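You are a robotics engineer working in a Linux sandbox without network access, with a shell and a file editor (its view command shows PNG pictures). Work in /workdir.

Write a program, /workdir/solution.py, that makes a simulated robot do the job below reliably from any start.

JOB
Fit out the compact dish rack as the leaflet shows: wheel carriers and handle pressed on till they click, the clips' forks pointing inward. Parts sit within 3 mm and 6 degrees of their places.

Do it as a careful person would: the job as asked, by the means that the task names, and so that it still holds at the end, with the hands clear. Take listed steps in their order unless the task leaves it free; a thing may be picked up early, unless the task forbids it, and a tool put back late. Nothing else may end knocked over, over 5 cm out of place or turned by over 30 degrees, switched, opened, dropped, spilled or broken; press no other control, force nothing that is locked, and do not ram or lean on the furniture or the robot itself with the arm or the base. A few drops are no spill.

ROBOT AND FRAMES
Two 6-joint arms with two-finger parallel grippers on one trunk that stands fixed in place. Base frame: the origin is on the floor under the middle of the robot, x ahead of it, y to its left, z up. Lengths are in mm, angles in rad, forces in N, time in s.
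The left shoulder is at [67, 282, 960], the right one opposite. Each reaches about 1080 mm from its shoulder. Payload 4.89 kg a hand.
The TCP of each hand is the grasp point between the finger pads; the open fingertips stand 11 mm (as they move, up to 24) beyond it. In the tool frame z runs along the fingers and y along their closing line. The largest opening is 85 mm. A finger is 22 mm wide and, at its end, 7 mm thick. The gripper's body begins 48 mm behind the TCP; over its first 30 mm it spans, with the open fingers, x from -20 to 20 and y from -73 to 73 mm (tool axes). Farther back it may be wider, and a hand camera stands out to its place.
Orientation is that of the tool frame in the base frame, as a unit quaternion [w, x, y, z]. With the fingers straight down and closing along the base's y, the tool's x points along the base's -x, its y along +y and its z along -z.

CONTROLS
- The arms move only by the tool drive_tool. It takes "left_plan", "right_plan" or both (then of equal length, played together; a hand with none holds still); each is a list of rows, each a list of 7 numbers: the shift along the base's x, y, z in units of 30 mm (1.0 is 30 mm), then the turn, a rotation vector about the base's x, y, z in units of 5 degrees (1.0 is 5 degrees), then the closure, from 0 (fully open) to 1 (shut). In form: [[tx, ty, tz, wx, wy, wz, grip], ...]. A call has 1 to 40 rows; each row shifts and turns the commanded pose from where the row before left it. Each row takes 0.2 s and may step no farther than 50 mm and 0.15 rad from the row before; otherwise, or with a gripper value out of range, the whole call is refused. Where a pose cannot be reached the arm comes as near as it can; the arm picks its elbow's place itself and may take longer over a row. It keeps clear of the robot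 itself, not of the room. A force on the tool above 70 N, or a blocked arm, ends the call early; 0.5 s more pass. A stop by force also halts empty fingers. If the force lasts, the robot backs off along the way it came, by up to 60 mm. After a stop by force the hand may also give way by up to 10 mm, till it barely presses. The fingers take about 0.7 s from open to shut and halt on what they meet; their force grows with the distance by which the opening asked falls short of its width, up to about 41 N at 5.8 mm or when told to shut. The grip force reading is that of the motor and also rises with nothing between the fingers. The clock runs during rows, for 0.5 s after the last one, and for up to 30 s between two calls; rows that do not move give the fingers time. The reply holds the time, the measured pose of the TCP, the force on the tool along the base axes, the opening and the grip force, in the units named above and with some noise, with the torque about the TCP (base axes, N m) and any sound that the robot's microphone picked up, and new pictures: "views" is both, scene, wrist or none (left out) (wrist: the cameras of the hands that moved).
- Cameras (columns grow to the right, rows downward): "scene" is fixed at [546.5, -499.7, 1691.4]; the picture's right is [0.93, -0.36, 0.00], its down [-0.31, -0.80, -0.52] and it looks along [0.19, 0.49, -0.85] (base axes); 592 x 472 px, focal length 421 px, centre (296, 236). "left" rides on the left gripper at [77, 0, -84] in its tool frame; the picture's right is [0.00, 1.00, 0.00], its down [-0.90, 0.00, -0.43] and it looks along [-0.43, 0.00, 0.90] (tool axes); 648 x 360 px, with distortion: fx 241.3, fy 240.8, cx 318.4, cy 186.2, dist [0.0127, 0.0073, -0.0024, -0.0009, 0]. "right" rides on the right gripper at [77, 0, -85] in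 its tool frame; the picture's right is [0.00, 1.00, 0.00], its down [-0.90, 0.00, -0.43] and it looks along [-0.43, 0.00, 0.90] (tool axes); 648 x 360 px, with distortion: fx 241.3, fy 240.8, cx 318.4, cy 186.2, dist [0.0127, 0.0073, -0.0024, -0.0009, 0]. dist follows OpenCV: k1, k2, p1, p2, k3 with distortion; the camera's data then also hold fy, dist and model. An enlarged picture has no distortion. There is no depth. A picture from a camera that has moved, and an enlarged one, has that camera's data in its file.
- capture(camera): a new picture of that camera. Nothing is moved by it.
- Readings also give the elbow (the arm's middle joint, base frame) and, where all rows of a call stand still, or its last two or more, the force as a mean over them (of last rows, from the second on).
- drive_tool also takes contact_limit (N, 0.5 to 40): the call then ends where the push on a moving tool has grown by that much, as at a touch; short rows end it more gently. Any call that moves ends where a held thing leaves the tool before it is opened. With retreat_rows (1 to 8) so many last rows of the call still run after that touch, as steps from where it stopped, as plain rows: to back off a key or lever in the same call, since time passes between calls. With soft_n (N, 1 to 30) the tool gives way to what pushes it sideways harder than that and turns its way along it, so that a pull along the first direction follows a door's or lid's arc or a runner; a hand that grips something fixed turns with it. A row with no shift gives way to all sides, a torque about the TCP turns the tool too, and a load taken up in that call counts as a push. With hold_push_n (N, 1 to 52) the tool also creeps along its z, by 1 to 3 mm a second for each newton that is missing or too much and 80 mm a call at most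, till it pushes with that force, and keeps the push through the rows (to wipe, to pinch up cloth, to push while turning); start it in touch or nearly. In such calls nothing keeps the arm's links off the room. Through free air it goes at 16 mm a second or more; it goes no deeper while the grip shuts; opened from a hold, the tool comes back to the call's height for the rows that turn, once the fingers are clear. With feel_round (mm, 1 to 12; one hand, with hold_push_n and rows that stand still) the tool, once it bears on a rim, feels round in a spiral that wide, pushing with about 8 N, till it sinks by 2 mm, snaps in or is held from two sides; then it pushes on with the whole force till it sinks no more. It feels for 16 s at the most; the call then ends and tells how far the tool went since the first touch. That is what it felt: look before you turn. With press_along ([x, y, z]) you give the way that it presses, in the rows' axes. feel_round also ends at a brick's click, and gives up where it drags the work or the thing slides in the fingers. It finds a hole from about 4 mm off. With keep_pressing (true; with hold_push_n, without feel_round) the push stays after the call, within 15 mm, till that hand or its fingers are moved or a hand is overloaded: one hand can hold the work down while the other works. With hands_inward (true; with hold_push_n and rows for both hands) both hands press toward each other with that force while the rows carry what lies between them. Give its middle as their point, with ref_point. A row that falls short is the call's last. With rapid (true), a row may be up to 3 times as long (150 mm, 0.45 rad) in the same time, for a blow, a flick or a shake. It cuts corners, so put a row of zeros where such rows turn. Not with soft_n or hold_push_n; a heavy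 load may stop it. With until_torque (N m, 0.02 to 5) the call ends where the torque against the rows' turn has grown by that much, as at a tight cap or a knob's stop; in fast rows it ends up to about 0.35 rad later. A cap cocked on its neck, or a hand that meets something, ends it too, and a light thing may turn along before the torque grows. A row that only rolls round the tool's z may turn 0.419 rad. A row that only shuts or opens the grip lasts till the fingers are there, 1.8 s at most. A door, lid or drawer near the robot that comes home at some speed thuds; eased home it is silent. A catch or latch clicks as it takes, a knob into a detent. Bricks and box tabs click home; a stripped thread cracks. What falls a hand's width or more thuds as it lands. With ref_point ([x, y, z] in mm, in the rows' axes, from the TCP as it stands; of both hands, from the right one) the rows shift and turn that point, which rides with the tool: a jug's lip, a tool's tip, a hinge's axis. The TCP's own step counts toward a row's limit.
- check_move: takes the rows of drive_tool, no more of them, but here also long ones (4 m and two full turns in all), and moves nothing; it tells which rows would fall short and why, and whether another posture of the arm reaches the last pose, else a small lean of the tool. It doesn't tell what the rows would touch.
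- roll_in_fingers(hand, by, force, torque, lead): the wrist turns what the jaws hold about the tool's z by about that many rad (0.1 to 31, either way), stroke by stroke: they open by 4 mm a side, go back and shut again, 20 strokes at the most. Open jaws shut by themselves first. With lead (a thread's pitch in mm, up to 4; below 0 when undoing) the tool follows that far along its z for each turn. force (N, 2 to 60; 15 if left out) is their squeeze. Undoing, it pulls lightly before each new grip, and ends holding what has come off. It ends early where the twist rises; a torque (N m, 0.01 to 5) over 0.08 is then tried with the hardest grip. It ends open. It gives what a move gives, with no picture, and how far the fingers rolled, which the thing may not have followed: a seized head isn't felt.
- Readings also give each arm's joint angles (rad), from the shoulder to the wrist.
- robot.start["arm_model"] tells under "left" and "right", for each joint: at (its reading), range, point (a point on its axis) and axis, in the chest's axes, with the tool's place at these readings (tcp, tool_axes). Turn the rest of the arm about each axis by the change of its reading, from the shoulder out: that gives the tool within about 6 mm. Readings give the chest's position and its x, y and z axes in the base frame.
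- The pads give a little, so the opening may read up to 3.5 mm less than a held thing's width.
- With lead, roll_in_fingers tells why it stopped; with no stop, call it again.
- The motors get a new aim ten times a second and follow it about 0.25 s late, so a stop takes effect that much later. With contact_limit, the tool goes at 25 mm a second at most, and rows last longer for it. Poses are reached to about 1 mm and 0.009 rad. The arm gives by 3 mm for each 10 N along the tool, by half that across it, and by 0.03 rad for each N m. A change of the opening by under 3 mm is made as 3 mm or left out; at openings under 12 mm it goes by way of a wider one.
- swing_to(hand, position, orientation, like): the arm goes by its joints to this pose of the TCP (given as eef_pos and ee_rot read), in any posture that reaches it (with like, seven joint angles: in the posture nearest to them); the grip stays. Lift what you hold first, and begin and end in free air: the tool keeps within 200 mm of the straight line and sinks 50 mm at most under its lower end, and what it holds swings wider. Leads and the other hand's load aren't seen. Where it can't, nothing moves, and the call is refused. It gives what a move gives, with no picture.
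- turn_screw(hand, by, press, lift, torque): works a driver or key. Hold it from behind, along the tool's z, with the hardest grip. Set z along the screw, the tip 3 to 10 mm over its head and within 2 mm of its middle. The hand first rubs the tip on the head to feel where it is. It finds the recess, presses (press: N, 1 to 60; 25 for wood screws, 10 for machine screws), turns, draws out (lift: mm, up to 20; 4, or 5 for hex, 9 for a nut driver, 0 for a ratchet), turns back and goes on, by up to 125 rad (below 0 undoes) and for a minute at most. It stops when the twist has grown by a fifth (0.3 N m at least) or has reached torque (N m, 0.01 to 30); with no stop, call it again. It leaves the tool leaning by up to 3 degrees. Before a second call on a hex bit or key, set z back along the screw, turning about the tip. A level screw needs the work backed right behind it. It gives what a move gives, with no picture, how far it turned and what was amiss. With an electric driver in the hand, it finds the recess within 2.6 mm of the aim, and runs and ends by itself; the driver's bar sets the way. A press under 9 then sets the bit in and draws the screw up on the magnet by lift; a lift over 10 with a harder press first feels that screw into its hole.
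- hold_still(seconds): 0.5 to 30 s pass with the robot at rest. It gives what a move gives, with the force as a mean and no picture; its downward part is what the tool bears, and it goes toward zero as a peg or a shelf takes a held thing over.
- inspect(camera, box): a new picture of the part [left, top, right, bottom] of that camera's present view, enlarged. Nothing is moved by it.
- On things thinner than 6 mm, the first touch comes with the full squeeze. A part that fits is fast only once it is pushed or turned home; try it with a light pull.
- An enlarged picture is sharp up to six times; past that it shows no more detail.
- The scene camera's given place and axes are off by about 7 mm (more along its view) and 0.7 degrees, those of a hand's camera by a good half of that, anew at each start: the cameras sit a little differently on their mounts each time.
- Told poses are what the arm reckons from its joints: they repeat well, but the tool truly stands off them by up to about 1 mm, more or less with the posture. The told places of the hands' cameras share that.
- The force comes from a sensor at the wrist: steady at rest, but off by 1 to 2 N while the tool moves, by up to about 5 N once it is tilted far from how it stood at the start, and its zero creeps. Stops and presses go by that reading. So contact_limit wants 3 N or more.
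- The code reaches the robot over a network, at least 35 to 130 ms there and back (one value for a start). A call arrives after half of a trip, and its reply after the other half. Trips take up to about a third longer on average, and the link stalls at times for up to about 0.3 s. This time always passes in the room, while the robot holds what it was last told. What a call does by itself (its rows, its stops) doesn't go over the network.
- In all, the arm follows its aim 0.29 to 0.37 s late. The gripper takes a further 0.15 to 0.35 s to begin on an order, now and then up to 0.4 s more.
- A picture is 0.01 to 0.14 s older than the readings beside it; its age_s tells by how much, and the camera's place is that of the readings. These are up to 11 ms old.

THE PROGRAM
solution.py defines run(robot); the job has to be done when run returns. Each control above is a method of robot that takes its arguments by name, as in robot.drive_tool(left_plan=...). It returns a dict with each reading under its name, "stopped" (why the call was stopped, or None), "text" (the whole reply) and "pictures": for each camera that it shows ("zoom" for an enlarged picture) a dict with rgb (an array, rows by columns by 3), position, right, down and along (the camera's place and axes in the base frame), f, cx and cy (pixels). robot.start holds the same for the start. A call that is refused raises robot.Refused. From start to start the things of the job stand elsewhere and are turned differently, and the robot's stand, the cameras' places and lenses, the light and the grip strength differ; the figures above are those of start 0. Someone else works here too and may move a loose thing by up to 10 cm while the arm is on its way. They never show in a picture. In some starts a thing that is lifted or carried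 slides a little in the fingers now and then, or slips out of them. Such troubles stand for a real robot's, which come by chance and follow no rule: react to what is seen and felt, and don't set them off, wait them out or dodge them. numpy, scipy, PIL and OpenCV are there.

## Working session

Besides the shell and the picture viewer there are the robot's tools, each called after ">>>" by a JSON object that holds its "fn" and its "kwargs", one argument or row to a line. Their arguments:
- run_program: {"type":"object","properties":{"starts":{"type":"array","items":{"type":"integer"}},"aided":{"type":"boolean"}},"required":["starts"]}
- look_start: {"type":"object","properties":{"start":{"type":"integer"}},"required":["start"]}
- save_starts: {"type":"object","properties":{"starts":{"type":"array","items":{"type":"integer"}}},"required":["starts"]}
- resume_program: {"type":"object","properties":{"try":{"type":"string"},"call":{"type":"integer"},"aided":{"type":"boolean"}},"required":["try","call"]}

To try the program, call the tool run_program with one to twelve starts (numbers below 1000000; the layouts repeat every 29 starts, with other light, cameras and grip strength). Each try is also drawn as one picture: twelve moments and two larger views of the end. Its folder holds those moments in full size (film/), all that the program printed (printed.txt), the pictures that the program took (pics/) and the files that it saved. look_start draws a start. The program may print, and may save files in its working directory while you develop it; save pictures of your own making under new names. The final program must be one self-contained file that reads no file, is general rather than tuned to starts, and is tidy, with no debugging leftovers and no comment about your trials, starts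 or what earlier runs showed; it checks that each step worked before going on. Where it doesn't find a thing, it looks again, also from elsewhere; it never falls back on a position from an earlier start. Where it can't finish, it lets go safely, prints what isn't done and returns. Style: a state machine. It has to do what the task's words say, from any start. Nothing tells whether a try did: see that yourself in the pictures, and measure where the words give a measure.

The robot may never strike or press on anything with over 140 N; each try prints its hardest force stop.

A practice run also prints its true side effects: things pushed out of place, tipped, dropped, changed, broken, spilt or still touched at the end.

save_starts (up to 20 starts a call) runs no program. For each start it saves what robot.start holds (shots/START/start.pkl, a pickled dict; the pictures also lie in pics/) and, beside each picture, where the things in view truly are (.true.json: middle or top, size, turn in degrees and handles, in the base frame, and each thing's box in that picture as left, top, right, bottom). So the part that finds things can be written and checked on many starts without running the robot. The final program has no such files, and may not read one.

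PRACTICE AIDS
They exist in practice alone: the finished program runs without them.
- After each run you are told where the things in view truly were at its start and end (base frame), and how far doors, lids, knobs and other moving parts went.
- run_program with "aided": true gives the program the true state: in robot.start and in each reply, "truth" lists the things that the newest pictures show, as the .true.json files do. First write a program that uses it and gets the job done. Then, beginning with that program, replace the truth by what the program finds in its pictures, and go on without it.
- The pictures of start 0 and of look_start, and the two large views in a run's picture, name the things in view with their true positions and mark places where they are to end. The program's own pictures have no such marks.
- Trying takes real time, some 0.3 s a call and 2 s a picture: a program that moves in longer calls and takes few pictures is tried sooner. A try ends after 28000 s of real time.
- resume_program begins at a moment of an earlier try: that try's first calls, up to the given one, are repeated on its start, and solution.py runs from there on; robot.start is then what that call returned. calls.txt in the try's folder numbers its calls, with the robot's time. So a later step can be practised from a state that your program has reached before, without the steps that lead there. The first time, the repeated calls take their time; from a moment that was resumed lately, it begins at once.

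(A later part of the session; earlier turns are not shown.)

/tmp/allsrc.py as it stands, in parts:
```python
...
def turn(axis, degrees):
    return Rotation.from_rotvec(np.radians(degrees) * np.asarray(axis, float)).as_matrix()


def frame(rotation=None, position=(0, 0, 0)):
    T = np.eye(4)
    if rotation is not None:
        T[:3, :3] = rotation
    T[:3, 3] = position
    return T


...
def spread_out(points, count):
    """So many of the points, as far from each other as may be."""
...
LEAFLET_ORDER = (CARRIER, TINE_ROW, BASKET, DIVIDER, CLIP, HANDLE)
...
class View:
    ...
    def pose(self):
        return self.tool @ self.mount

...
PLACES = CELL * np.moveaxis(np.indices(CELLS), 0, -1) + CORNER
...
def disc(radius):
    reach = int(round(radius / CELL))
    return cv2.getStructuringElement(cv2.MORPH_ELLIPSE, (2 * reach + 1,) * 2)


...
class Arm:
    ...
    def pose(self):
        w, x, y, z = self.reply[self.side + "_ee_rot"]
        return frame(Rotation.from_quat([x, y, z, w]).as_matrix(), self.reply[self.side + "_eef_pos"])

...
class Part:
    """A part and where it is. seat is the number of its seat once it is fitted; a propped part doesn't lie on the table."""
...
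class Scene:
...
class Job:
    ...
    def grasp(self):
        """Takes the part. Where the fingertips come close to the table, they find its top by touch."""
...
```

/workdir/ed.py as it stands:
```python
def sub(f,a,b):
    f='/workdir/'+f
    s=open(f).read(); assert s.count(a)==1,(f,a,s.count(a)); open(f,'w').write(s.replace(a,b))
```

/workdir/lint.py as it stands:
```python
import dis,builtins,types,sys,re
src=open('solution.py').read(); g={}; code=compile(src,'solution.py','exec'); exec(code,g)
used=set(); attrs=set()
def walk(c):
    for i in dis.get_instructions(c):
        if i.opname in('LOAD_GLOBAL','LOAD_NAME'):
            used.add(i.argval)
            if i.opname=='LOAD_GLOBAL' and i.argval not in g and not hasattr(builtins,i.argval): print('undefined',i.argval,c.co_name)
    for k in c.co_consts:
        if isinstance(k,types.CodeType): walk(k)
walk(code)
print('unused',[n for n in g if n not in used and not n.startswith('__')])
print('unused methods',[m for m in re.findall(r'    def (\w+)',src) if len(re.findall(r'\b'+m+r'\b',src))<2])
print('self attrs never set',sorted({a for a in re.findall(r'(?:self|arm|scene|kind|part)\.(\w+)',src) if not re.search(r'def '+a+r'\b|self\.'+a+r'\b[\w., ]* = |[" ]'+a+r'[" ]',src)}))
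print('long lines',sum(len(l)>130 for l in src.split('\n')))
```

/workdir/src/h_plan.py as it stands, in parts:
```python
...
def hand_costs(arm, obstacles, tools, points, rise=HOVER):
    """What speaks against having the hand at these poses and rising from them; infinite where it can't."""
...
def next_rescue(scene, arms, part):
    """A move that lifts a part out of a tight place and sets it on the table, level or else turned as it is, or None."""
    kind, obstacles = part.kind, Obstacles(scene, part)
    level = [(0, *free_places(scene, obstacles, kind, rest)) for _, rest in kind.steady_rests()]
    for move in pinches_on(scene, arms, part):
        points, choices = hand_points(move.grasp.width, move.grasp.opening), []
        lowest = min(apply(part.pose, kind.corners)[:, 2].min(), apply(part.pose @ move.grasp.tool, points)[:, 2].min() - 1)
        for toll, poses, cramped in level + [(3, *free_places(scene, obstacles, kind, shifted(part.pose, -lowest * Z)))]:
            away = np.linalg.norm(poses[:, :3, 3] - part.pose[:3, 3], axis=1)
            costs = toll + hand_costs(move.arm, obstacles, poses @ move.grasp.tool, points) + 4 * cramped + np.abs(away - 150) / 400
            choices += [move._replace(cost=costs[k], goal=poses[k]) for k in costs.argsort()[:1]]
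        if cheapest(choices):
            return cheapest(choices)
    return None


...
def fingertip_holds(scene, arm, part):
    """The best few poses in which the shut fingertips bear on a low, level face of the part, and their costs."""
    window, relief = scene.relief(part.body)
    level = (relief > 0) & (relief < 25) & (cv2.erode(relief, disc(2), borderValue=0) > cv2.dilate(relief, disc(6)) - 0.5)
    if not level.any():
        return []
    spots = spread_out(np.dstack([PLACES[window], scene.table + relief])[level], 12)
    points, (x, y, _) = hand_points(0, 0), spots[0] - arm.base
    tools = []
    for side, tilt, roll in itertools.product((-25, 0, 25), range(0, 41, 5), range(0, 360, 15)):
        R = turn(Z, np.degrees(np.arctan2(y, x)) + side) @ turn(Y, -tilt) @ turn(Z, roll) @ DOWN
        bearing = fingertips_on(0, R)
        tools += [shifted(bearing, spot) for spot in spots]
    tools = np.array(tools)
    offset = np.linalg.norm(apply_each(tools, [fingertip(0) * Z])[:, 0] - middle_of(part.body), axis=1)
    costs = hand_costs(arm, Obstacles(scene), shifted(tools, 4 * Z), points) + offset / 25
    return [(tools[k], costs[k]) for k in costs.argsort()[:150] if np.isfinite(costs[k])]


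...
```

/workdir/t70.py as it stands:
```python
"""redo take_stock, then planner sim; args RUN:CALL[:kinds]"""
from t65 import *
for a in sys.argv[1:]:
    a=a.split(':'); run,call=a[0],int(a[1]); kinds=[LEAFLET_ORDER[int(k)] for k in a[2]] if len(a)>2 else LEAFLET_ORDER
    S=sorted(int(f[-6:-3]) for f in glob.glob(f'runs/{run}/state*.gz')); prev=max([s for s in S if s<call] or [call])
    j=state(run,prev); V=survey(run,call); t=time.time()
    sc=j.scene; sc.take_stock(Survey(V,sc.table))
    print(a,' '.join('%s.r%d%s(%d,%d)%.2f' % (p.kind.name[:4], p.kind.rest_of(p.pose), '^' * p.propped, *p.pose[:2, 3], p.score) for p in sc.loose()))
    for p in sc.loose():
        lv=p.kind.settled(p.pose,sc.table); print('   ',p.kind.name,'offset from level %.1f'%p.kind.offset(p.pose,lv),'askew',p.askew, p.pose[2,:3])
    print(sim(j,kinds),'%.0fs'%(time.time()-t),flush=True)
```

```bash
cd /workdir && export OMP_NUM_THREADS=1 && python3 - <<'EOF'
from ed import sub
sub('src/h_plan.py','''    """The best few poses in which the shut fingertips bear on a low, level face of the part, and their costs."""
    window, relief = scene.relief(part.body)
    level = (relief > 0) & (relief < 25) & (cv2.erode(relief, disc(2), borderValue=0) > cv2.dilate(relief, disc(6)) - 0.5)
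    if not level.any():
        return []
    spots = spread_out(np.dstack([PLACES[window], scene.table + relief])[level], 12)
''','''    """The best few poses in which the shut fingertips bear on the part's most level low face, and their costs."""
    window, relief = scene.relief(part.body)
    crest = cv2.dilate(relief, disc(6))
    uneven = np.where((relief > 0) & (crest < 25), crest - cv2.erode(relief, disc(2), borderValue=0), np.inf)
    if uneven.min() > 3:
        return []
    spots = spread_out(np.dstack([PLACES[window], scene.table + crest])[uneven < uneven.min() + 0.5], 12)
''')
sub('src/h_plan.py','''            away = np.linalg.norm(poses[:, :3, 3] - part.pose[:3, 3], axis=1)
            costs = toll + hand_costs(move.arm, obstacles, poses @ move.grasp.tool, points) + 4 * cramped + np.abs(away - 150) / 400
''','''            away = np.linalg.norm(poses[:, :3, 3] - part.pose[:3, 3], axis=1)
            costs = hand_costs(move.arm, obstacles, poses @ move.grasp.tool, points)
            costs += toll + 4 * cramped + np.abs(away - 150) / 400
''')
EOF
cat > t72.py <<'EOF'
from st import *
sc=Scene(); sc.rack=frame(None,(775,45,740))
for k in LEAFLET_ORDER:
    for i,r in enumerate(k.looks):
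        for yaw in (0,37):
            p=Part(k,frame(turn(Z,yaw),(800,-300,740))@r); window,relief=sc.relief(p.body)
            old=(relief > 0) & (relief < 25) & (cv2.erode(relief, disc(2), borderValue=0) > cv2.dilate(relief, disc(6)) - 0.5)
            crest = cv2.dilate(relief, disc(6))
            un = np.where((relief > 0) & (crest < 25), crest - cv2.erode(relief, disc(2), borderValue=0), np.inf)
            new=(un<un.min()+.5)&(un.min()<=3)
            print(k.name,i,yaw,'old',old.sum(),'new',new.sum(),'min %.1f'%un.min(),'h',np.unique(crest[new].round())[:6])
EOF
python3 t72.py; timeout 500 python3 t70.py 028_start24:530:4
```

```text
wheel carrier 0 0 old 0 new 0 min inf h []
wheel carrier 0 37 old 0 new 0 min inf h []
wheel carrier 1 0 old 320 new 320 min 0.0 h [16. 20.]
wheel carrier 1 37 old 368 new 368 min 0.0 h [16. 20.]
wheel carrier 2 0 old 0 new 0 min inf h []
wheel carrier 2 37 old 0 new 0 min inf h []
tine row 0 0 old 108 new 108 min 0.0 h [14.]
tine row 0 37 old 134 new 134 min 0.0 h [14.]
tine row 1 0 old 13 new 376 min 0.5 h [13. 14. 15. 16. 17. 18.]
tine row 1 37 old 8 new 438 min 0.4 h [13. 14. 15. 16. 17. 18.]
basket 0 0 old 1743 new 1743 min 0.0 h [3.]
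basket 0 37 old 1659 new 1659 min 0.0 h [3.]
basket 1 0 old 0 new 0 min inf h []
basket 1 37 old 0 new 0 min inf h []
basket 2 0 old 0 new 0 min inf h []
basket 2 37 old 0 new 0 min inf h []
basket 3 0 old 0 new 0 min inf h []
basket 3 37 old 0 new 0 min inf h []
divider 0 0 old 0 new 0 min inf h []
divider 0 37 old 0 new 0 min inf h []
divider 1 0 old 852 new 852 min 0.1 h [3. 4. 6.]
divider 1 37 old 901 new 901 min 0.1 h [3. 4. 5. 6.]
divider 2 0 old 0 new 0 min inf h []
divider 2 37 old 0 new 0 min inf h []
clip 0 0 old 89 new 89 min 0.0 h [ 5. 18.]
clip 0 37 old 137 new 137 min 0.0 h [ 5. 18.]
clip 1 0 old 42 new 42 min 0.0 h [20.]
clip 1 37 old 80 new 80 min 0.0 h [20.]
clip 2 0 old 42 new 42 min 0.0 h [20.]
clip 2 37 old 77 new 77 min 0.0 h [20.]
clip 3 0 old 96 new 96 min 0.0 h [18.]
clip 3 37 old 168 new 168 min 0.0 h [18.]
clip 4 0 old 14 new 14 min 0.0 h [20.]
clip 4 37 old 22 new 22 min 0.0 h [20.]
clip 5 0 old 0 new 14 min 1.0 h [23.]
clip 5 37 old 0 new 7 min 0.9 h [23.]
handle 0 0 old 0 new 0 min inf h []
handle 0 37 old 0 new 0 min inf h []
handle 1 0 old 583 new 583 min 0.0 h [18.]
handle 1 37 old 661 new 661 min 0.0 h [18.]
handle 2 0 old 0 new 0 min inf h []
handle 2 37 old 0 new 0 min inf h []
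handle 3 0 old 0 new 0 min inf h []
handle 3 37 old 0 new 0 min inf h []
['028_start24', '530', '4'] hand.r0^(646,363)0.68 clip.r5(970,-106)0.60
    handle offset from level 3.2 askew False [ 0.04 -0.03  1.  ]
    clip offset from level 0.1 askew False [-0.   -0.31 -0.95]
['clip r r5(970,-106)>r5(944,-202) w0DRAG c13 | rt | rt | rt | rS'] 197s
```

```bash
cd /workdir && cat src/d_view.py src/e_find.py
```

```text
# ---------------------------------------------------------------- fitting outlines to pictures

# Rough warmth and lightness of each surface: they tell which way an edge runs.
TINTS = {"table": (0.65, 0.0), "wood": (0.42, 0.7), "white": (0.08, 1.05), "wire": (0.02, 0.55),
         "steel": (0.05, 0.4), "grey": (0.0, 0.25), "dark": (0.0, -0.55), "black": (0.05, -1.6),
         "blue": (-1.2, -0.4), "pale": (0.1, 0.85), "hole": (0.2, 0.0), "slot": (-1.2, -1.6)}


def warmth_of(rgb):
    return (rgb[..., 0] - rgb[..., 2]) / rgb.mean(axis=-1)


def light_of(rgb):
    return np.log(rgb.mean(axis=-1))


class View:
    """A picture without distortion, and the pose of the camera that took it."""

    def __init__(self, picture, told_mount, mount, width):
        axes = np.array([picture["right"], picture["down"], picture["along"]], float).T
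        self.tool = frame(Rotation.from_matrix(axes).as_matrix(), picture["position"]) @ inverse(told_mount)
        self.mount, self.finger_solids = mount, finger_shape(width)
        self.focal = float(picture["f"])
        self.centre = np.array([picture["cx"], picture["cy"]], float) - 0.5
        self.rgb = cv2.GaussianBlur(np.array(picture["rgb"][..., :3], np.float32), (0, 0), 0.7) + 5.0
        self.size = np.array(self.rgb.shape[1::-1])

    @property
    def pose(self):
        return self.tool @ self.mount

    @property
    def fingers(self):
        return Body(self.finger_solids, self.tool)

    @property
    def eye(self):
        return self.pose[:3, 3]

    def masks(self):
        """How much each pixel looks like each kind of surface, from 0 to 255, judged against the table's colour."""
        red, green, blue = np.moveaxis(np.log(self.rgb), -1, 0)
        warm, leafy, light = red - blue, green - (red + blue) / 2, (red + green + blue) / 3
        brown = warm > max(0.5, np.quantile(warm, 0.97) - 0.22)
        warm = warm - (np.median(warm[brown]) if brown.mean() > 0.02 else 0.75)
        light = light - np.median(light[brown] if brown.mean() > 0.02 else light)
        plain = ramp(warm, -0.3, -0.45) * ramp(warm, -1.15, -0.95)
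        bluish = ramp(warm, -0.9, -1.15) * ramp(leafy, 0.15, 0.05)
        table = ramp(warm - 0.3 * np.maximum(light - 0.3, 0), -0.36, -0.22)
        masks = {"table": table, "timber": ramp(warm, -0.5, -0.38), "blue": bluish, "steel": 1 - bluish, "wire": plain,
                 "wood": ramp(warm, -0.52, -0.42) * ramp(warm, -0.08, -0.18) * ramp(light, 0.0, 0.3),
                 "white": plain * ramp(light, 0.35, 0.7), "grey": plain * ramp(light, 1.05, 0.75),
                 "dark": plain * ramp(light, 0.7, 0.3), "pale": ramp(warm, -0.2, -0.35) * ramp(light, -0.2, 0.1),
                 "hole": ramp(light, 1.0, 0.5), "slot": ramp(light, -0.6, -1.1), "seen": np.ones_like(table)}
        clear = ~self.silhouette([self.fingers], 4.0)
        return {name: (255 * mask * clear).astype(np.uint8) for name, mask in masks.items()}

    def project(self, points):
        q = (np.asarray(points, float) - self.eye) @ self.pose[:3, :3]
        depth = np.maximum(q[..., 2], 1.0)
        return self.focal * q[..., :2] / depth[..., None] + self.centre, depth

    def rays(self, pixels):
        return unit(np.column_stack([(pixels - self.centre) / self.focal, np.ones(len(pixels))]) @ self.pose[:3, :3].T)

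    def holds(self, pixels, border=0):
        return np.all((pixels >= border) & (pixels <= self.size - 1 - border), axis=-1)

    def colours(self, pixels):
        return cv2.remap(self.rgb, pixels.astype(np.float32), None, cv2.INTER_LINEAR, borderMode=cv2.BORDER_REPLICATE)

    def silhouette(self, bodies, grow=0.0):
        """Mask of the pixels that the bodies, grown by so many mm, cover."""
        mask = np.zeros(self.size[::-1], np.uint8)
        for body in bodies:
            for solid in body.solids:
                pixels, depth = self.project(apply(body.pose, solid.corners))
                if depth.min() > 5:
                    hull = cv2.convexHull(np.clip(pixels, -9000, 9000).round().astype(np.int32))
                    cv2.fillConvexPoly(mask, hull, 1)
                    width = int(2 * (solid.radius + grow) * self.focal / depth.mean())
                    cv2.polylines(mask, [hull], True, 1, min(max(width, 1), 200))
        return mask > 0


def outline(view, body, scenery):
    """Visible points on the outlines of a body's solids: place, outward normal, expected contrast."""
    found = [np.zeros((0, 7))]
    for index, solid in enumerate(body.solids):
        corners = apply(body.pose, solid.corners)
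        pixels, depth = view.project(corners)
        if not solid.traced or depth.min() < 15:
            continue
        hull = cv2.convexHull(pixels.astype(np.float32), returnPoints=False).ravel()
        ends = np.roll(hull, -1)
        spacing = np.clip(2.5 * view.focal / depth.mean(), 4.0, 8.0)
        marks = np.r_[0, np.cumsum(np.linalg.norm(pixels[ends] - pixels[hull], axis=1))]
        stations = np.arange(spacing / 2, marks[-1], max(spacing, marks[-1] / 600))
        if len(corners) == 8:
            short = (np.diff(marks) > 3) & (np.diff(marks) < 3 * spacing)
            stations = np.r_[stations, (marks[:-1] + np.outer((0.35, 0.5, 0.65), np.diff(marks)))[:, short].ravel()]
        edge = np.searchsorted(marks, stations) - 1
        along = corners[ends[edge]] - corners[hull[edge]]
        points = corners[hull[edge]] + along * ((stations - marks[edge]) / np.diff(marks)[edge])[:, None]
        normals = unit(np.cross(along, points - view.eye))
        found.append(np.column_stack([points + solid.radius * normals, normals, np.full(len(edge), index)]))
    found = np.concatenate(found)
    found = found[view.holds(view.project(found[:, :3])[0], 4)]
    points, normals, owner = found[:, :3], found[:, 3:6], found[:, 6].astype(int)
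    distance = np.linalg.norm(points - view.eye, axis=1)
    step = np.maximum(0.7, 1.2 * distance / view.focal)[:, None]
    inner, inner_owner = first_hit(body, view.eye, unit(points - 0.3 * normals - view.eye))
    seen = (inner_owner == owner) | (inner > distance - 0.5)
    behind, backdrop = np.full(len(points), np.inf), np.tile(TINTS["table"], (len(points), 1))
    outer_rays = unit(points + step * normals - view.eye)
    for other in [body, *scenery]:
        hit, which = first_hit(other, view.eye, outer_rays)
        nearer = hit < behind
        behind[nearer] = hit[nearer]
        backdrop[nearer] = np.array([TINTS[s.tint] for s in other.solids])[which[nearer]]
    contrast = backdrop - np.array([TINTS[s.tint] for s in body.solids])[owner]
    contrast *= np.abs(contrast) > (0.2, 0.6)
    seen &= contrast.any(axis=1) & (behind > distance - 2.5)
    return points[seen], normals[seen], contrast[seen]


def edge_strengths(view, points, normals, contrast, span):
    """Edges of the expected sense across each outline point, pixel by pixel up to span either way."""
    pixels = view.project(points)[0]
    across = unit(view.project(points + 0.1 * normals)[0] - pixels)
    line = pixels[:, None] + np.arange(-span - 2, span + 3)[:, None] * across[:, None]
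    sideways = (across[:, ::-1] * (1, -1))[:, None]
    rgb = np.mean([view.colours(line + offset * sideways) for offset in (-1.5, 0, 1.5)], axis=0)
    warmth, light = warmth_of(rgb), light_of(rgb)
    warmer = (warmth[:, 4:] - warmth[:, :-4]) * np.sign(contrast[:, :1]) / np.sqrt(np.abs(contrast[:, :1]) + 1e-6)
    lighter = (light[:, 4:] - light[:, :-4]) * np.sign(contrast[:, 1:])
    agrees = np.maximum(ramp(warmer, 0.02, 0.2), ramp(lighter, 0.05, 0.45))
    slope = np.linalg.norm(rgb[:, 3:-1] - rgb[:, 1:-3], axis=2)
    peak = np.zeros(slope.shape, bool)
    peak[:, 1:-1] = (slope[:, 1:-1] >= slope[:, 2:]) & (slope[:, 1:-1] > slope[:, :-2])
    before, after = np.roll(slope, 1, axis=1), np.roll(slope, -1, axis=1)
    fraction = np.clip((before - after) / np.minimum(2 * (before - 2 * slope + after), -1e-6), -0.5, 0.5)
    sharpness = ramp(slope / rgb[:, 2:-2].mean(axis=2), 0.03, 0.12)
    prominence = 0.6 + 0.4 * slope / slope.max(axis=1, keepdims=True).clip(1e-6)
    return across, np.arange(-span, span + 1) + fraction, peak * agrees * sharpness * prominence


def best_guesses(strengths, slopes, count):
    """Searches widely for a few unlike sets of values whose shifts of the outline meet the most edges."""
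    random = np.random.default_rng(0)
    sample = random.permutation(len(slopes))[:700]
    strengths, slopes = strengths[sample], slopes[sample]
    span, size = strengths.shape[1] // 2, slopes.shape[1]
    guesses = np.zeros((1, size))
    for scatter, kept in ((1.4, 30), (0.4, 30), (0.13, count)):
        blur = max(1.0, 0.22 * scatter * np.linalg.norm(slopes, axis=1).mean())
        bell = np.exp(-0.5 * ((np.arange(2 * span + 1)[:, None] - np.arange(2 * span + 1)) / blur) ** 2)
        near = np.minimum(strengths @ bell, 1.0)
        guesses = np.concatenate([guesses, guesses[np.arange(1500) % len(guesses)] + scatter * random.normal(size=(1500, size))])
        shifts = guesses @ slopes.T
        at = np.clip(np.rint(shifts).astype(int) + span, 0, 2 * span)
        merit = near[np.arange(len(slopes)), at].mean(axis=1) - 0.003 * (guesses ** 2).sum(axis=1)
        left, best = np.argsort(-merit)[:300], []
        while len(left) and len(best) < kept:
            best.append(left[0])
            left = left[np.abs(shifts[left] - shifts[left[0]]).max(axis=1) > 3.0 * (count > 1)]
        guesses = guesses[best]
    return guesses


Term = namedtuple("Term", "view solids pose_of scenery")
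Edges = namedtuple("Edges", "places strengths slopes noise")


class Fit(namedtuple("Fit", "values support count")):
    """Support is the share of the count of outline points that have an edge on them."""

    def lead_over(self, other):
        """By how much more outline is borne out than in the other fit, as a share."""
        return ((self.support - 0.5) * self.count - (other.support - 0.5) * other.count) / max(other.count, 1)


def edges_near(terms, values, spread, reach):
    """The edges within so many mm of the outline points, and how those points move with the values."""
    traces = []
    for view, solids, pose_of, scenery in terms:
        points, normals, contrast = outline(view, Body(solids, pose_of(values)), scenery)
        if len(points):
            traces.append((view, pose_of, points, normals, contrast, view.focal / view.project(points)[1]))
    if not traces:
        return None
    scale = np.concatenate([trace[-1] for trace in traces])
    span = int(np.clip(reach * np.quantile(scale, 0.8) + 3, 4, 110))
    rows = []
    for view, pose_of, points, normals, contrast, _ in traces:
        across, places, strengths = edge_strengths(view, points, normals, contrast, span)
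        local = apply(inverse(pose_of(values)), points)
        moved = np.array([view.project(apply(pose_of(values + nudge), local))[0] for nudge in [0, *np.diag(1e-3 * spread)]])
        rows.append((places, strengths, 1e3 * ((moved[1:] - moved[0]) * across).sum(axis=2).T))
    return Edges(*map(np.concatenate, zip(*rows)), 0.7 + 0.25 * scale)


def pulled(edges, values, spread, step, slacks):
    """The fit after the outline has been drawn onto the nearest edges, beginning with this step."""
    if edges is None:
        return Fit(values, 0.0, 0)
    places, strengths, slopes, noise = edges
    index = np.arange(len(noise))
    for slack in slacks:
        merit = strengths / (1 + ((places - (slopes @ step)[:, None]) / (slack * noise)[:, None]) ** 2) ** 2
        best = merit.argmax(axis=1)
        weight = merit[index, best] / noise ** 2 / 4
        normal = slopes.T @ (slopes * weight[:, None]) + np.eye(len(spread))
        step = np.linalg.solve(normal, slopes.T @ (weight * places[index, best]) - values / spread)
    on_edge = np.abs(places[index, best] - slopes @ step) < 1.3 * noise
    return Fit(values + step * spread, float(np.mean(on_edge * ramp(strengths[index, best], 0.05, 0.3))), len(noise))


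def fit_outlines(terms, spread, search=0.0, rivals=1):
    """Finds the values that best lay each term's solids, at pose_of(values), on its picture's edges.

    The values are expected within spread of zero; the outline may start up to search mm off.
    So many rival guesses are followed up.
    """
    spread = np.asarray(spread, float)
    zero, loose, tight = 0 * spread, (2.5, 1.7, 1.2, 1.0), (1.2, 1.0, 1.0)
    edges = edges_near(terms, zero, spread, search) if search else None
    fits = []
    for guess in [zero] if edges is None else best_guesses(edges.strengths, edges.slopes, rivals):
        fit = pulled(edges, zero, spread, guess, loose if rivals == 1 else tight)
        for reach, slacks in ((3.0, loose if rivals == 1 else tight), (1.5, tight)):
            fit = pulled(edges_near(terms, fit.values, spread, reach), fit.values, spread, zero, slacks)
        fits.append(fit)
    return max(fits, key=lambda fit: fit.lead_over(fits[0]) - 0.003 * np.sum((fit.values / spread) ** 2))


def fit_pose(views, body, scenery, spread, search=0.0, rivals=1, axes=np.eye(3), centre=None):
    """Refines a body's pose; spread holds its likely shifts and turns along the given axes."""
    centre = middle_of(body) if centre is None else centre
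    views = [v for v in views if len(views) == 1 or v.holds(v.project(centre)[0], -v.size[1] / 2)]

    def pose_of(values):
        return twist(np.r_[axes @ values[:3], axes @ values[3:]], centre) @ body.pose

    fit = fit_outlines([Term(v, body.solids, pose_of, [v.fingers, *scenery]) for v in views], spread, search, rivals)
    return pose_of(fit.values), fit


def fit_far_off(views, body, scenery, spread, **options):
    """Like fit_pose, for a body that may be far from where it is thought to be."""
    pose, _ = fit_pose(views, body, scenery, spread, 22, 5, **options)
    return fit_pose(views, Body(body.solids, pose), scenery, np.divide(spread, 3), 6, 3, **options)


def mark_evidence(views, body, marks, scenery):
    """How much the views speak for these dark lines on a body; negative where its surface is plain there."""
    evidence = 0.0
    for view, (middle, along, across) in itertools.product(views, marks):
        grid = apply(body.pose, middle + np.linspace(-1, 1, 5)[:, None, None] * along + np.linspace(-1, 1, 11)[:, None] * across)
        pixels, ways = view.project(grid)[0], (grid - view.eye).reshape(-1, 3)
        hits = np.min([first_hit(other, view.eye, unit(ways))[0] for other in (body, view.fingers, *scenery)], axis=0)
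        area = cv2.contourArea(pixels[[0, 0, -1, -1], [0, -1, -1, 0]].astype(np.float32))
        width = area / max(np.linalg.norm(pixels[0, 5] - pixels[-1, 5]), 1.0)
        if view.holds(pixels).all() and width > 5 and np.all(hits > np.linalg.norm(ways, axis=1) - 1):
            light = light_of(view.colours(pixels)).mean(axis=0)
            evidence += np.clip(min(light[:3].max(), light[-3:].max()) - light[2:-2].min(), 0, 0.4) - 0.12
    return evidence


def likeness(views, body, scenery, discount=0.0):
    """The share of a body's visible pixels that have its tints. Those that also suit what lies behind it are discounted."""
    shares = [np.zeros(1)]
    for view in views:
        rows, columns = np.nonzero(view.silhouette([body]) & (view.masks["seen"] > 0))
        stride = len(rows) // 400 + 1
        rows, columns = rows[::stride], columns[::stride]
        rays = view.rays(np.column_stack([columns, rows]))

        def suits(other, which):
            return np.array([view.masks[solid.tint][rows, columns] for solid in other.solids])[which, np.arange(len(rows))] / 255

        distance, which = first_hit(body, view.eye, rays)
        behind, backdrop = np.full(len(rows), np.inf), view.masks["table"][rows, columns] / 255
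        for other in scenery:
            hit, part = first_hit(other, view.eye, rays)
            behind, backdrop = np.minimum(hit, behind), np.where(hit < behind, suits(other, part), backdrop)
        shares.append((suits(body, which) * (1 - discount * backdrop))[distance < behind])
    return np.concatenate(shares).mean()


def calibrate(views, finger_view, rack=None):
    """Corrects the camera's mount in views from one hand, by its fingers and by the rack; returns the rack's pose."""
    def rack_at(values):
        return twist(values[6:], rack[:3, 3]) @ rack

    def term(view, solids, pose_of, scenery):
        return Term(view, solids, lambda values: view.pose @ inverse(view.pose @ twist(values[:6])) @ pose_of(values), scenery)

    terms = [term(finger_view, finger_view.finger_solids, lambda values: finger_view.tool, [])]
    if rack is None:
        fit = fit_outlines(terms, [4, 4, 8, 0.001, 0.001, 0.007], 18)
    else:
        fit = fit_outlines(3 * terms + [term(view, RACK, rack_at, [view.fingers]) for view in views],
                           [2, 2, 3, 0.008, 0.008, 0.006, 3, 3, 2, 0.002, 0.002, 0.01])
    for view in (finger_view, *views):
        view.mount = view.mount @ twist(fit.values[:6])
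    return None if rack is None else rack_at(fit.values), fit


# ---------------------------------------------------------------- finding things on the table

CELL, CORNER, CELLS = 2.0, (440.0, -800.0), (420, 800)
PLACES = CELL * np.moveaxis(np.indices(CELLS), 0, -1) + CORNER


def cells_of(points):
    return tuple(np.clip((points[..., k] - CORNER[k]) / CELL + 0.5, 0, CELLS[k] - 1).astype(np.intp) for k in (0, 1))


def disc(radius):
    reach = int(round(radius / CELL))
    return cv2.getStructuringElement(cv2.MORPH_ELLIPSE, (2 * reach + 1,) * 2)


def depth_within(mask):
    return cv2.distanceTransform(mask.astype(np.uint8), cv2.DIST_L2, 3).clip(0, 500) * CELL


def opened(mask, radius):
    return depth_within(depth_within(mask) <= radius) <= radius


def closed(mask, radius):
    return ~opened(~mask, radius)


def steepest_rise(profile):
    return int(ndimage.correlate1d(profile, [-1] * 6 + [1] * 6, mode="nearest").argmax())


class Survey:
    """What a set of views shows on level planes above the table.

    top marks what lies within the table's near and right edges.
    """

    def __init__(self, views, table):
        self.views, self.table, self.layers = views, table, {}
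        self.masks = [view.masks for view in views]
        bare = self.shows("table", 0).astype(float)
        right = steepest_rise(bare.mean(axis=0))
        near = steepest_rise(bare[:, right:].mean(axis=1))
        self.top = np.zeros(CELLS, np.uint8)
        self.top[near:, right:] = 1

    def single_views(self):
        """A survey of the same table for each view by itself."""
        for view in self.views:
            single = copy.copy(self)
            single.views, single.masks, single.layers = [view], [view.masks], {}
            yield single

    def laid_out(self, images, height):
        for view, image in zip(self.views, images):
            plane = np.column_stack([CELL * Y, CELL * X, np.r_[CORNER, self.table + height] - view.eye])
            lens = np.column_stack([view.focal * X, view.focal * Y, np.r_[view.centre, 1]])
            yield cv2.warpPerspective(image / np.float32(255), lens @ view.pose[:3, :3].T @ plane, CELLS[::-1],
                                      flags=cv2.INTER_LINEAR | cv2.WARP_INVERSE_MAP)

    def shows(self, tint, height):
        """The share of the views that show this tint at each place of the plane."""
        key = tint, int(round(height / 3))
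        if key not in self.layers:
            total = sum(self.laid_out([m[tint] for m in self.masks], 3 * key[1]))
            share = total if tint == "seen" else total / np.maximum(self.shows("seen", height), 0.5)
            self.layers[key] = share.astype(np.float16)
        return self.layers[key]

    def open_at(self, height, onto="timber"):
        """Whether some view looks through each place of the plane onto bare wood."""
        key = "open", onto, int(round(height / 3))
        if key not in self.layers:
            best = functools.reduce(np.maximum, self.laid_out([m[onto] for m in self.masks], 3 * key[2]))
            self.layers[key] = best.astype(np.float16)
        return self.layers[key]

    def candidates(self, solids, rest, count, period=360, clearest=None):
        """The likeliest poses of a shape that lies in this rest pose and looks the same after a period's turn."""
        yaws = np.arange(0, period, 3 if solids is RACK else 6)
        groups, ring, anchor = template(solids, rest, clearest)
        start = (self.shows(*anchor[:2]) > 0.45) & (cv2.erode(self.top, disc(2)) > 0)
        start[1::2], start[:, 1::2] = False, False
        places = PLACES[start]
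        merits = np.zeros((len(yaws), len(places)))
        floor, trust = np.where(self.top, self.open_at(0), 0.7), np.where(self.top, 1.0, 0.35)
        for row, yaw in zip(merits, yaws):
            R = turn(Z, yaw)[:2, :2]
            alive, merit = np.arange(len(places)), np.ones(len(places))
            for tint, points in groups:
                under = [cells_of(places[alive] + R @ p[:2]) for p in points]
                share = np.mean([self.shows(tint, p[2])[c] * trust[c] for p, c in zip(points, under)], axis=0)
                merit *= share ** (1 / len(groups))
                alive, merit = alive[merit > 0.45], merit[merit > 0.45]
            around = [cells_of(places[alive] + R @ p[:2]) for p in ring]
            row[alive] = merit * np.mean([np.maximum(floor[c], self.open_at(p[2])[c]) for p, c in zip(ring, around)], axis=0)
        found = []
        while len(found) < count and merits.size and merits.max() > 0.3:
            k, n = np.unravel_index(merits.argmax(), merits.shape)
            anchored = frame(turn(Z, yaws[k]), np.r_[places[n], self.table])
            found.append((merits[k, n], anchored @ shifted(rest, np.r_[-anchor[2], 0])))
            alike = np.abs((yaws - yaws[k] + period / 2) % period - period / 2) < 50
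            merits[np.ix_(alike, np.linalg.norm(places - places[n], axis=1) < 25)] = 0
        return found

    def tumbled(self, kind, bodies, floor, ground, allowed, count):
        """The poses, turned any way, in which a part's contour best runs round something that these bodies don't explain.

        Its middle is within the allowed places, and it has to lie above the floor and to touch the ground.
        """
        random, middle, size = np.random.default_rng(0), kind.points.mean(axis=0), np.linalg.norm(np.ptp(kind.points, axis=0)) / 2
        others = [Body([s for s in b.solids if s.tint != "wood"], b.pose) for b in bodies]
        tints = {s.tint for s in kind.solids} - {"hole", "slot", "steel", "wire"}
        own = [np.sqrt(np.max([m[tint] for tint in tints], axis=0) * np.float32(255)) for m in self.masks]
        votes = [o * (1 - np.float32(0.5) * v.silhouette(others, 1.0)) - np.float32(0.3) * m["timber"]
                 for o, v, m in zip(own, self.views, self.masks)]
        filled = {h: sum(self.laid_out(votes, h)) > 0.5 * np.maximum(self.shows("seen", h), 1.5) for h in range(3, 150, 6)}
        core = np.concatenate([np.insert(PLACES[allowed & cells], 2, self.table + h, axis=1) for h, cells in filled.items()])
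        ways, points, normals = contours(kind)

        def merits(poses, blur):
            placed, centres = apply_each(poses, kind.points[:24]), apply_each(poses, [middle])[:, 0]
            pairs = np.concatenate([points - 0.6 * blur * normals, points + blur * normals], axis=1)
            total, seen = np.zeros((2, len(poses)))
            for view, vote in zip(self.views, votes):
                rows = np.flatnonzero(view.holds(view.project(centres)[0]))
                if len(rows):
                    sights = np.einsum("nij,ni->nj", poses[rows, :3, :3], centres[rows] - view.eye)
                    pixels = view.project(apply_each(poses[rows], pairs[np.abs(sights @ ways.T).argmax(axis=1)]))[0]
                    smooth = cv2.GaussianBlur(vote / 255, (0, 0), blur / 2)
                    inside, outside = np.split(cv2.remap(smooth, pixels.astype(np.float32), None, cv2.INTER_LINEAR), 2, axis=1)
                    total[rows] += (inside - outside).mean(axis=1)
                    seen[rows] += 1
            cells, height = cells_of(placed), placed[..., 2] - self.table
            afloat, sunk = ramp((height - ground[cells]).min(axis=1), 6, 40), ramp((floor[cells] - height).max(axis=1), 3, 30)
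            return (total / np.maximum(seen, 2) - afloat - sunk) * allowed[cells_of(centres)], placed[:, :8]

        if not len(core):
            return []
        poses = np.tile(np.eye(4), (30000, 1, 1))
        poses[:, :3, :3] = Rotation.from_quat(random.normal(size=(len(poses), 4))).as_matrix()
        anchors = poses[:, :3, :3] @ random.choice(kind.points, len(poses))[:, :, None]
        poses[:, :3, 3] = random.choice(core, len(poses)) - anchors[..., 0]
        for scatter, kept in ((9, 600), (7, 400), (5, 250), (4, 150), (3, 80), (2, 40), (1.2, 20), (0, count)):
            merit, marks = merits(poses, 2 + scatter / 3)
            left, best = np.argsort(-merit)[:5000], []
            while len(left) and len(best) < kept:
                best.append(left[0])
                left = left[np.abs(marks[left] - marks[left[0]]).max(axis=(1, 2)) > 12]
            if not scatter:
                return [poses[k] for k in best if merit[k] > 0.1]
            poses = poses[np.resize(best, 14000)]
            steps = scatter * random.normal(size=(len(poses), 6)) * (np.arange(len(poses)) >= len(best))[:, None]
            centres = apply_each(poses, [middle])[:, 0] + 0.7 * steps[:, :3]
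            poses[:, :3, :3] = Rotation.from_rotvec(steps[:, 3:] / size).as_matrix() @ poses[:, :3, :3]
            poses[:, :3, 3] = centres - poses[:, :3, :3] @ middle

    def strangers(self, bodies):
        """The likely and the greatest possible heights of things other than the table and these bodies.

        A wide pale thing is the leaflet, which leans back; others hide more than they fill.
        """
        odd = [(m["seen"] - m["timber"]) * ~v.silhouette(bodies, 5.0) for v, m in zip(self.views, self.masks)]
        standing = (sum(self.laid_out(odd, 0)) > 0.5) | (self.shows("seen", 0) < 0.5)
        standing &= (self.open_at(0, "table") < 0.7) & (cv2.erode(self.top, disc(8)) > 0)
        standing, heights = opened(standing, 6), np.zeros(CELLS, np.float32)
        for height in range(15, 301, 15):
            heights[closed(standing, 10)] = height
            standing &= self.open_at(height, "table") < 0.7
        leaflet = depth_within(~opened(closed((heights > 0) & (self.shows("pale", 0) > 0.5), 20), 45)) < 25
        slope = 12 + 1.9 * CELL * np.cumsum(leaflet & (heights > 0), axis=0, dtype=np.float32)
        possible = np.where(leaflet, np.minimum(heights, slope), heights)
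        return np.where(leaflet, possible, np.minimum(heights, 90 + 2 * depth_within(heights > 0))), possible


def template(solids, rest, clearest):
    """Points on a resting shape's upper faces by tint, points just around it, and the anchor they start from."""
    corners = apply(rest, corners_of(solids))
    low, high = corners.min(axis=0) - 10, corners.max(axis=0) + 10
    pitch = max(1.0, (high - low).max() / 150)
    grid = np.stack(np.meshgrid(*[np.arange(low[k], high[k], pitch) for k in (0, 1)], [500.0], indexing="ij"), axis=-1)[:, :, 0]
    distance, which = first_hit(Body(solids, rest), grid.reshape(-1, 3), -Z)
    grid[..., 2] -= np.minimum(distance, 500).reshape(grid.shape[:2])
    tints = np.array([s.tint for s in solids] + ["table"])[which].reshape(grid.shape[:2])
    depths = {tint: ndimage.distance_transform_edt(tints == tint) * pitch
              for tint in sorted(set(tints.ravel()) - {"table", "wire", "hole", "slot"})}
    main = clearest or max(depths, key=lambda tint: depths[tint].max() - 99 * (tint == "steel"))
    anchor = grid.reshape(-1, 3)[depths[main].argmax()]
    offset = np.r_[anchor[:2], 0]
    groups = [(tint, spread_out(grid[depth >= min(3.0, depth.max())] - offset, 14)) for tint, depth in depths.items()]
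    away, (rows, columns) = ndimage.distance_transform_edt(tints == "table", return_indices=True)
    grid[..., 2] = grid[rows, columns, 2]
    return groups, spread_out(grid[np.abs(away * pitch - 6) <= pitch] - offset, 28), (main, anchor[2], anchor[:2])


@functools.lru_cache(maxsize=None)
def contours(kind):
    """Lines of sight, and for each of them points on a part's contour with their outward normals."""
    ways = spread_out(unit(np.random.default_rng(0).normal(size=(4000, 3))), 400)
    ways, middle, found = ways[ways[:, 2] > 0], kind.points.mean(axis=0), []
    steps = np.linspace(-1.1, 1.1, 90) * np.linalg.norm(kind.corners - middle, axis=1).max()
    for way in ways:
        axes = np.array([unit(np.cross(way, X)), unit(np.cross(way, np.cross(way, X)))])
        grid = middle - 300 * way + np.stack(np.meshgrid(steps, steps, indexing="ij"), axis=-1) @ axes
        distance = first_hit(Body(kind.solids, np.eye(4)), grid.reshape(-1, 3), way)[0].reshape(grid.shape[:2])
        covered = np.isfinite(distance)
        rim = covered & ~ndimage.binary_erosion(covered)
        outward = -unit(np.stack(np.gradient(ndimage.gaussian_filter(1.0 * covered, 1)), axis=-1)[rim]) @ axes
        points = grid[rim] + distance[rim][:, None] * way + 0.4 * (steps[1] - steps[0]) * outward
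        found.append(np.resize(spread_out(np.hstack([points, outward]), 28), (28, 6)))
    return ways, *np.split(np.array(found), 2, axis=2)
```

```bash
cd /workdir && cat src/c_shapes.py; cat src/*.py | grep -v '#DEV' > /tmp/clean.py; grep -n "log\|show(\|trouble(" /tmp/clean.py | head; awk 'length>130{print FILENAME": "FNR": "length}' /tmp/clean.py; wc /tmp/clean.py
```

```text
# ---------------------------------------------------------------- shapes
# Every shape stands on its origin with z up, as it does in the finished rack.

BOTH = (-1, 1)
PEG_ROWS = (-38.8, 1.2, 41.2, 81.2, 121.2)
POSTS = (21.1, 101.1)
GROOVES = (-47.2, 0.0, 47.2)


def rack_shape():
    solids = [box(about(130.5), about(163.8), (0, 19.7), "wood")]
    for s in BOTH:
        for z in (22, 64.9, 97.7):
            solids += [rod((118 * s, -141, z), (118 * s, 141, z), 2, "wire"),
                       rod((-105, 154.2 * s, z), (105, 154.2 * s, z), 2, "wire")]
        solids += [rod((118 * s, y, 32), (118 * s, y, 97), 2, "wire") for y in range(-140, 141, 40)]
        solids += [rod((x, 154.2 * s, 32), (x, 154.2 * s, 97), 2, "wire") for x in (-85, -30, 30, 85)]
        solids += [rod((30 * s, -144, 22), (30 * s, 144, 22), 2, "wire"),
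                   box((76.4 * s, 102.5 * s), (-145, 139), (24, 27.8), "dark"),
                   box((96 * s, 101 * s), (-139, -80), (27.8, 40), "dark", traced=False),
                   box((76.4 * s, 96 * s), (-144.3, -139.3), (27.8, 40), "dark", traced=False),
                   box((76.4 * s, 96 * s), (-79.5, -74.5), (27.8, 40), "dark", traced=False),
                   box((120.5 * s, 130.5 * s), about(105), (19.7, 26), "wood", traced=False),
                   box(about(12), (156.5 * s, 163.8 * s), (19.7, 26), "wood", traced=False)]
        for t in BOTH:
            solids += [box(about(12, 64 * s), (152.4 * t, 188 * t), (31.6, 31.7), "steel"),
                       box(about(11.2, 64 * s), (153 * t, 187.2 * t), (22, 31), "table", traced=False),
                       box(about(7, 64 * s), about(2, 180 * t), (31.7, 47.7), "steel", traced=False)]
    solids += [rod((-108, y, 22.5), (108, y, 22.5), 2, "wire") for y in range(-140, 141, 40)]
    for y in POSTS:
        solids += [box(about(9.8, 118), about(9.8, y), (93.7, 103.7), "dark", 0.8),
                   box(about(3.5, 118), about(3.5, y), (103.7, 119.7), "dark", 0.8)]
    return solids + [box(about(6.7, -118), about(44), (101.6, 101.7), "steel"),
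                     box(about(6.2, -118), about(43.5), (94, 101), "table", traced=False),
                     box(about(2, -118), about(24.7), (101.7, 117.7), "steel", traced=False)]


def carrier_shape():
    solids = [box(about(9.8), about(18), (16, 34.5), "grey"), box(about(9.9), about(18), (34, 46), "grey", 1.5)]
    angles = np.radians(np.arange(0, 360, 15))
    for s in BOTH:
        solids.append(Solid([(x, 34.7 * s + 16 * np.cos(a), 16 + 16 * np.sin(a))
                             for x in about(6.5) for a in angles], "white"))
        solids += [box((7.3 * t, 9.8 * t), (17.5 * s, 39.6 * s), (13.2, 23.8), "grey") for t in BOTH]
    return solids


def tine_shape():
    solids = [box(about(6), about(16), (4, 64), "blue", 1.5), rod((0, -77, 8.2), (0, 77, 8.2), 2.5, "wire")]
    for s in BOTH:
        solids.append(box(about(12), about(8, 85 * s), (0, 14), "blue", 0.5))
        solids += [rod((0, y * s, 10), (0, y * s, 60.5), 1.8, "wire") for y in (34.4, 51.6, 68.8)]
    return solids


def basket_shape():
    solids = [box(about(28), about(94), (0, 3), "dark", traced=False)]
    for s in BOTH:
        solids += [box((26 * s, 29 * s), about(95), (74.9, 75), "grey"),
                   box(about(29), (92 * s, 95 * s), (74.9, 75), "grey"),
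                   box((26 * s, 29 * s), about(95), (0, 74.9), "dark"),
                   box(about(29), (92 * s, 95 * s), (0, 74.9), "dark")]
        solids += [box((22 * s, 26 * s), about(5, y), (3, 73), "dark", traced=False) for y in GROOVES]
    return solids


def divider_shape():
    return [box(about(1.5), about(25.5), (0, 72), "pale"), box(about(3), about(16), (72, 92), "white", 1)]


def clip_shape():
    prong = ((4.2, 26), (9.9, 26), (3.4, 42), (9.9, 46), (7.7, 49.7), (8.3, 49.7))
    return ([box(about(10), about(10), (0, 18), "white", 0.5), box(about(10), (10, 26), (0, 5), "white", 0.5),
             box(about(3.8), about(3.8), (18, 18.05), "hole"), box(about(4.3), about(4.3), (-0.05, 0), "hole")]
            + [Solid([(x * s, y, z) for x, y in prong for z in (0, 5)], "white") for s in BOTH])


def handle_shape():
    return ([box(about(9), about(55), (0, 28), "blue", 0.5), box(about(2.5), about(25), (-0.05, 0), "slot", traced=False)]
            + [box((9 * s, 9.2 * s), about(46.3), (6, 21.1), "steel") for s in BOTH])


def holder_shape():
    return [box(about(60), about(34), (0, 26), "wood")]


def fingertip(width):
    """How far the fingertips stand beyond the TCP at this opening."""
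    return np.sqrt(57.15 ** 2 - (width / 2 - 5) ** 2) - 32.3


def finger_shape(width):
    """Both fingers in the tool frame. Each pad has a light strip on the side that faces the camera."""
    tip, solids = fingertip(width), []
    profile = [(s * x, tip - z) for s in BOTH for x, z in ((11, 37), (11, 3.5), (10, 1), (7.5, 0))]
    for s in BOTH:
        def across(near, far):
            return s * (width / 2 - 0.4 + near), s * (width / 2 - 0.4 + far)

        solids += [Solid([(x, y, z) for x, z in profile for y in across(0, 7)], "black"),
                   box((11, 11.05), across(0, 7), (tip - 37, tip - 2.5), "grey"),
                   box(about(8), across(6, 14), (tip - 40, tip - 5), "black", traced=False),
                   box(about(8), across(-1.5, 18), (tip - 60, tip - 38), "black", traced=False),
                   box(about(15), across(3, 38), (-70, tip - 43), "black", traced=False)]
    return solids


RACK, HOLDER = rack_shape(), holder_shape()
BOARD = RACK[:1]

# Only its slot and a seam tell the handle from one that is turned over. Each: middle, half length, half width.
HANDLE_MARKS = ([((0, 0, 0), 20 * Y, 7 * X)] + [((0, 55 * t, 18), 6 * X, 4.5 * Z) for t in BOTH]
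                + [((9 * s, 51 * t, 18), 2 * Y, 4.5 * Z) for s in BOTH for t in BOTH])
TURNED_OVER = frame(turn(Y, 180), (0, 0, 28))
HOLDER_SLOTS = [frame(None, (x, 0, 5)) for x in (-40, 0, 40)]


def skin(front, back, pitch):
    """Points on the faces of a piece that tapers between two rectangles, each (x span, y span, z)."""
    (front_low, front_high), (back_low, back_high) = [np.array([x, y, (z, z)], float).T for x, y, z in (front, back)]
    sizes = np.maximum(np.abs(front_high - front_low), np.abs(back_high - back_low)) + abs(back[2] - front[2]) * Z
    shares = np.stack(np.meshgrid(*[np.linspace(0, 1, int(np.ceil(n / pitch)) + 1) for n in sizes]), axis=-1).reshape(-1, 3)
    shares = shares[(shares[:, :2] % 1 == 0).any(axis=1) | (shares[:, 2] == 0)]
    depth = shares[:, 2:]
    return (front_low + shares * (front_high - front_low)) * (1 - depth) + (back_low + shares * (back_high - back_low)) * depth


@functools.lru_cache(maxsize=None)
def hand_points(width, opening):
    """Points on the hand, in the tool frame, that cover its fingers from this opening down to this width."""
    tip, inner, outer = fingertip(width), width / 2 + 0.8, opening / 2
    pad, backing = (inner, outer + 7), (outer + 7, outer + 13.5)
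    finger = np.concatenate([
        skin((about(8), pad, tip), (about(11), pad, tip - 3.2), 4),
        skin((about(11), pad, tip - 7), (about(11), pad, tip - 38), 6),
        skin((about(7.5), backing, tip - 6), (about(8), backing, tip - 38), 8),
        skin((about(15), (inner, outer + 20), tip - 39), (about(16), (inner, outer + 36), tip - 47), 8),
        skin((about(16), (inner, outer + 37), tip - 54), (about(22), (0, 79), -62), 12)])
    return np.concatenate([
        finger, finger * (1, -1, 1),
        skin((about(22), about(79), -70), (about(24), about(79), -100), 15),
        skin((about(38), about(40), -85), (about(42), about(42), -230), 22),
        skin(((-60, -35), about(30), -84), ((-60, -35), about(30), -128), 15),
        skin(((62, 97), about(18), -83), ((40, 106), about(18), -124), 15)])
459:    return np.log(rgb.mean(axis=-1))
489:        red, green, blue = np.moveaxis(np.log(self.rgb), -1, 0)
  2152  13909 114928 /tmp/clean.py
```

```bash
cd /workdir && cp -r src old/src_029 && cat src/*.py | grep -v '#DEV' > solution.py && python3 lint.py && grep -c "" solution.py && grep -n "open(\|pickle\|DEV\|truth\|import " solution.py; cp solution.py old/clean_029.py; df -h /workdir | tail -1
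```

```text
unused ['run']
unused methods []
self attrs never set []
long lines 0
2152
8:import copy
9:import functools
10:import itertools
11:from collections import namedtuple
13:import cv2
14:import numpy as np
15:from scipy import ndimage
16:from scipy.spatial import ConvexHull
17:from scipy.spatial.transform import Rotation
/dev/vda        252G   13G   70G  15% /
```

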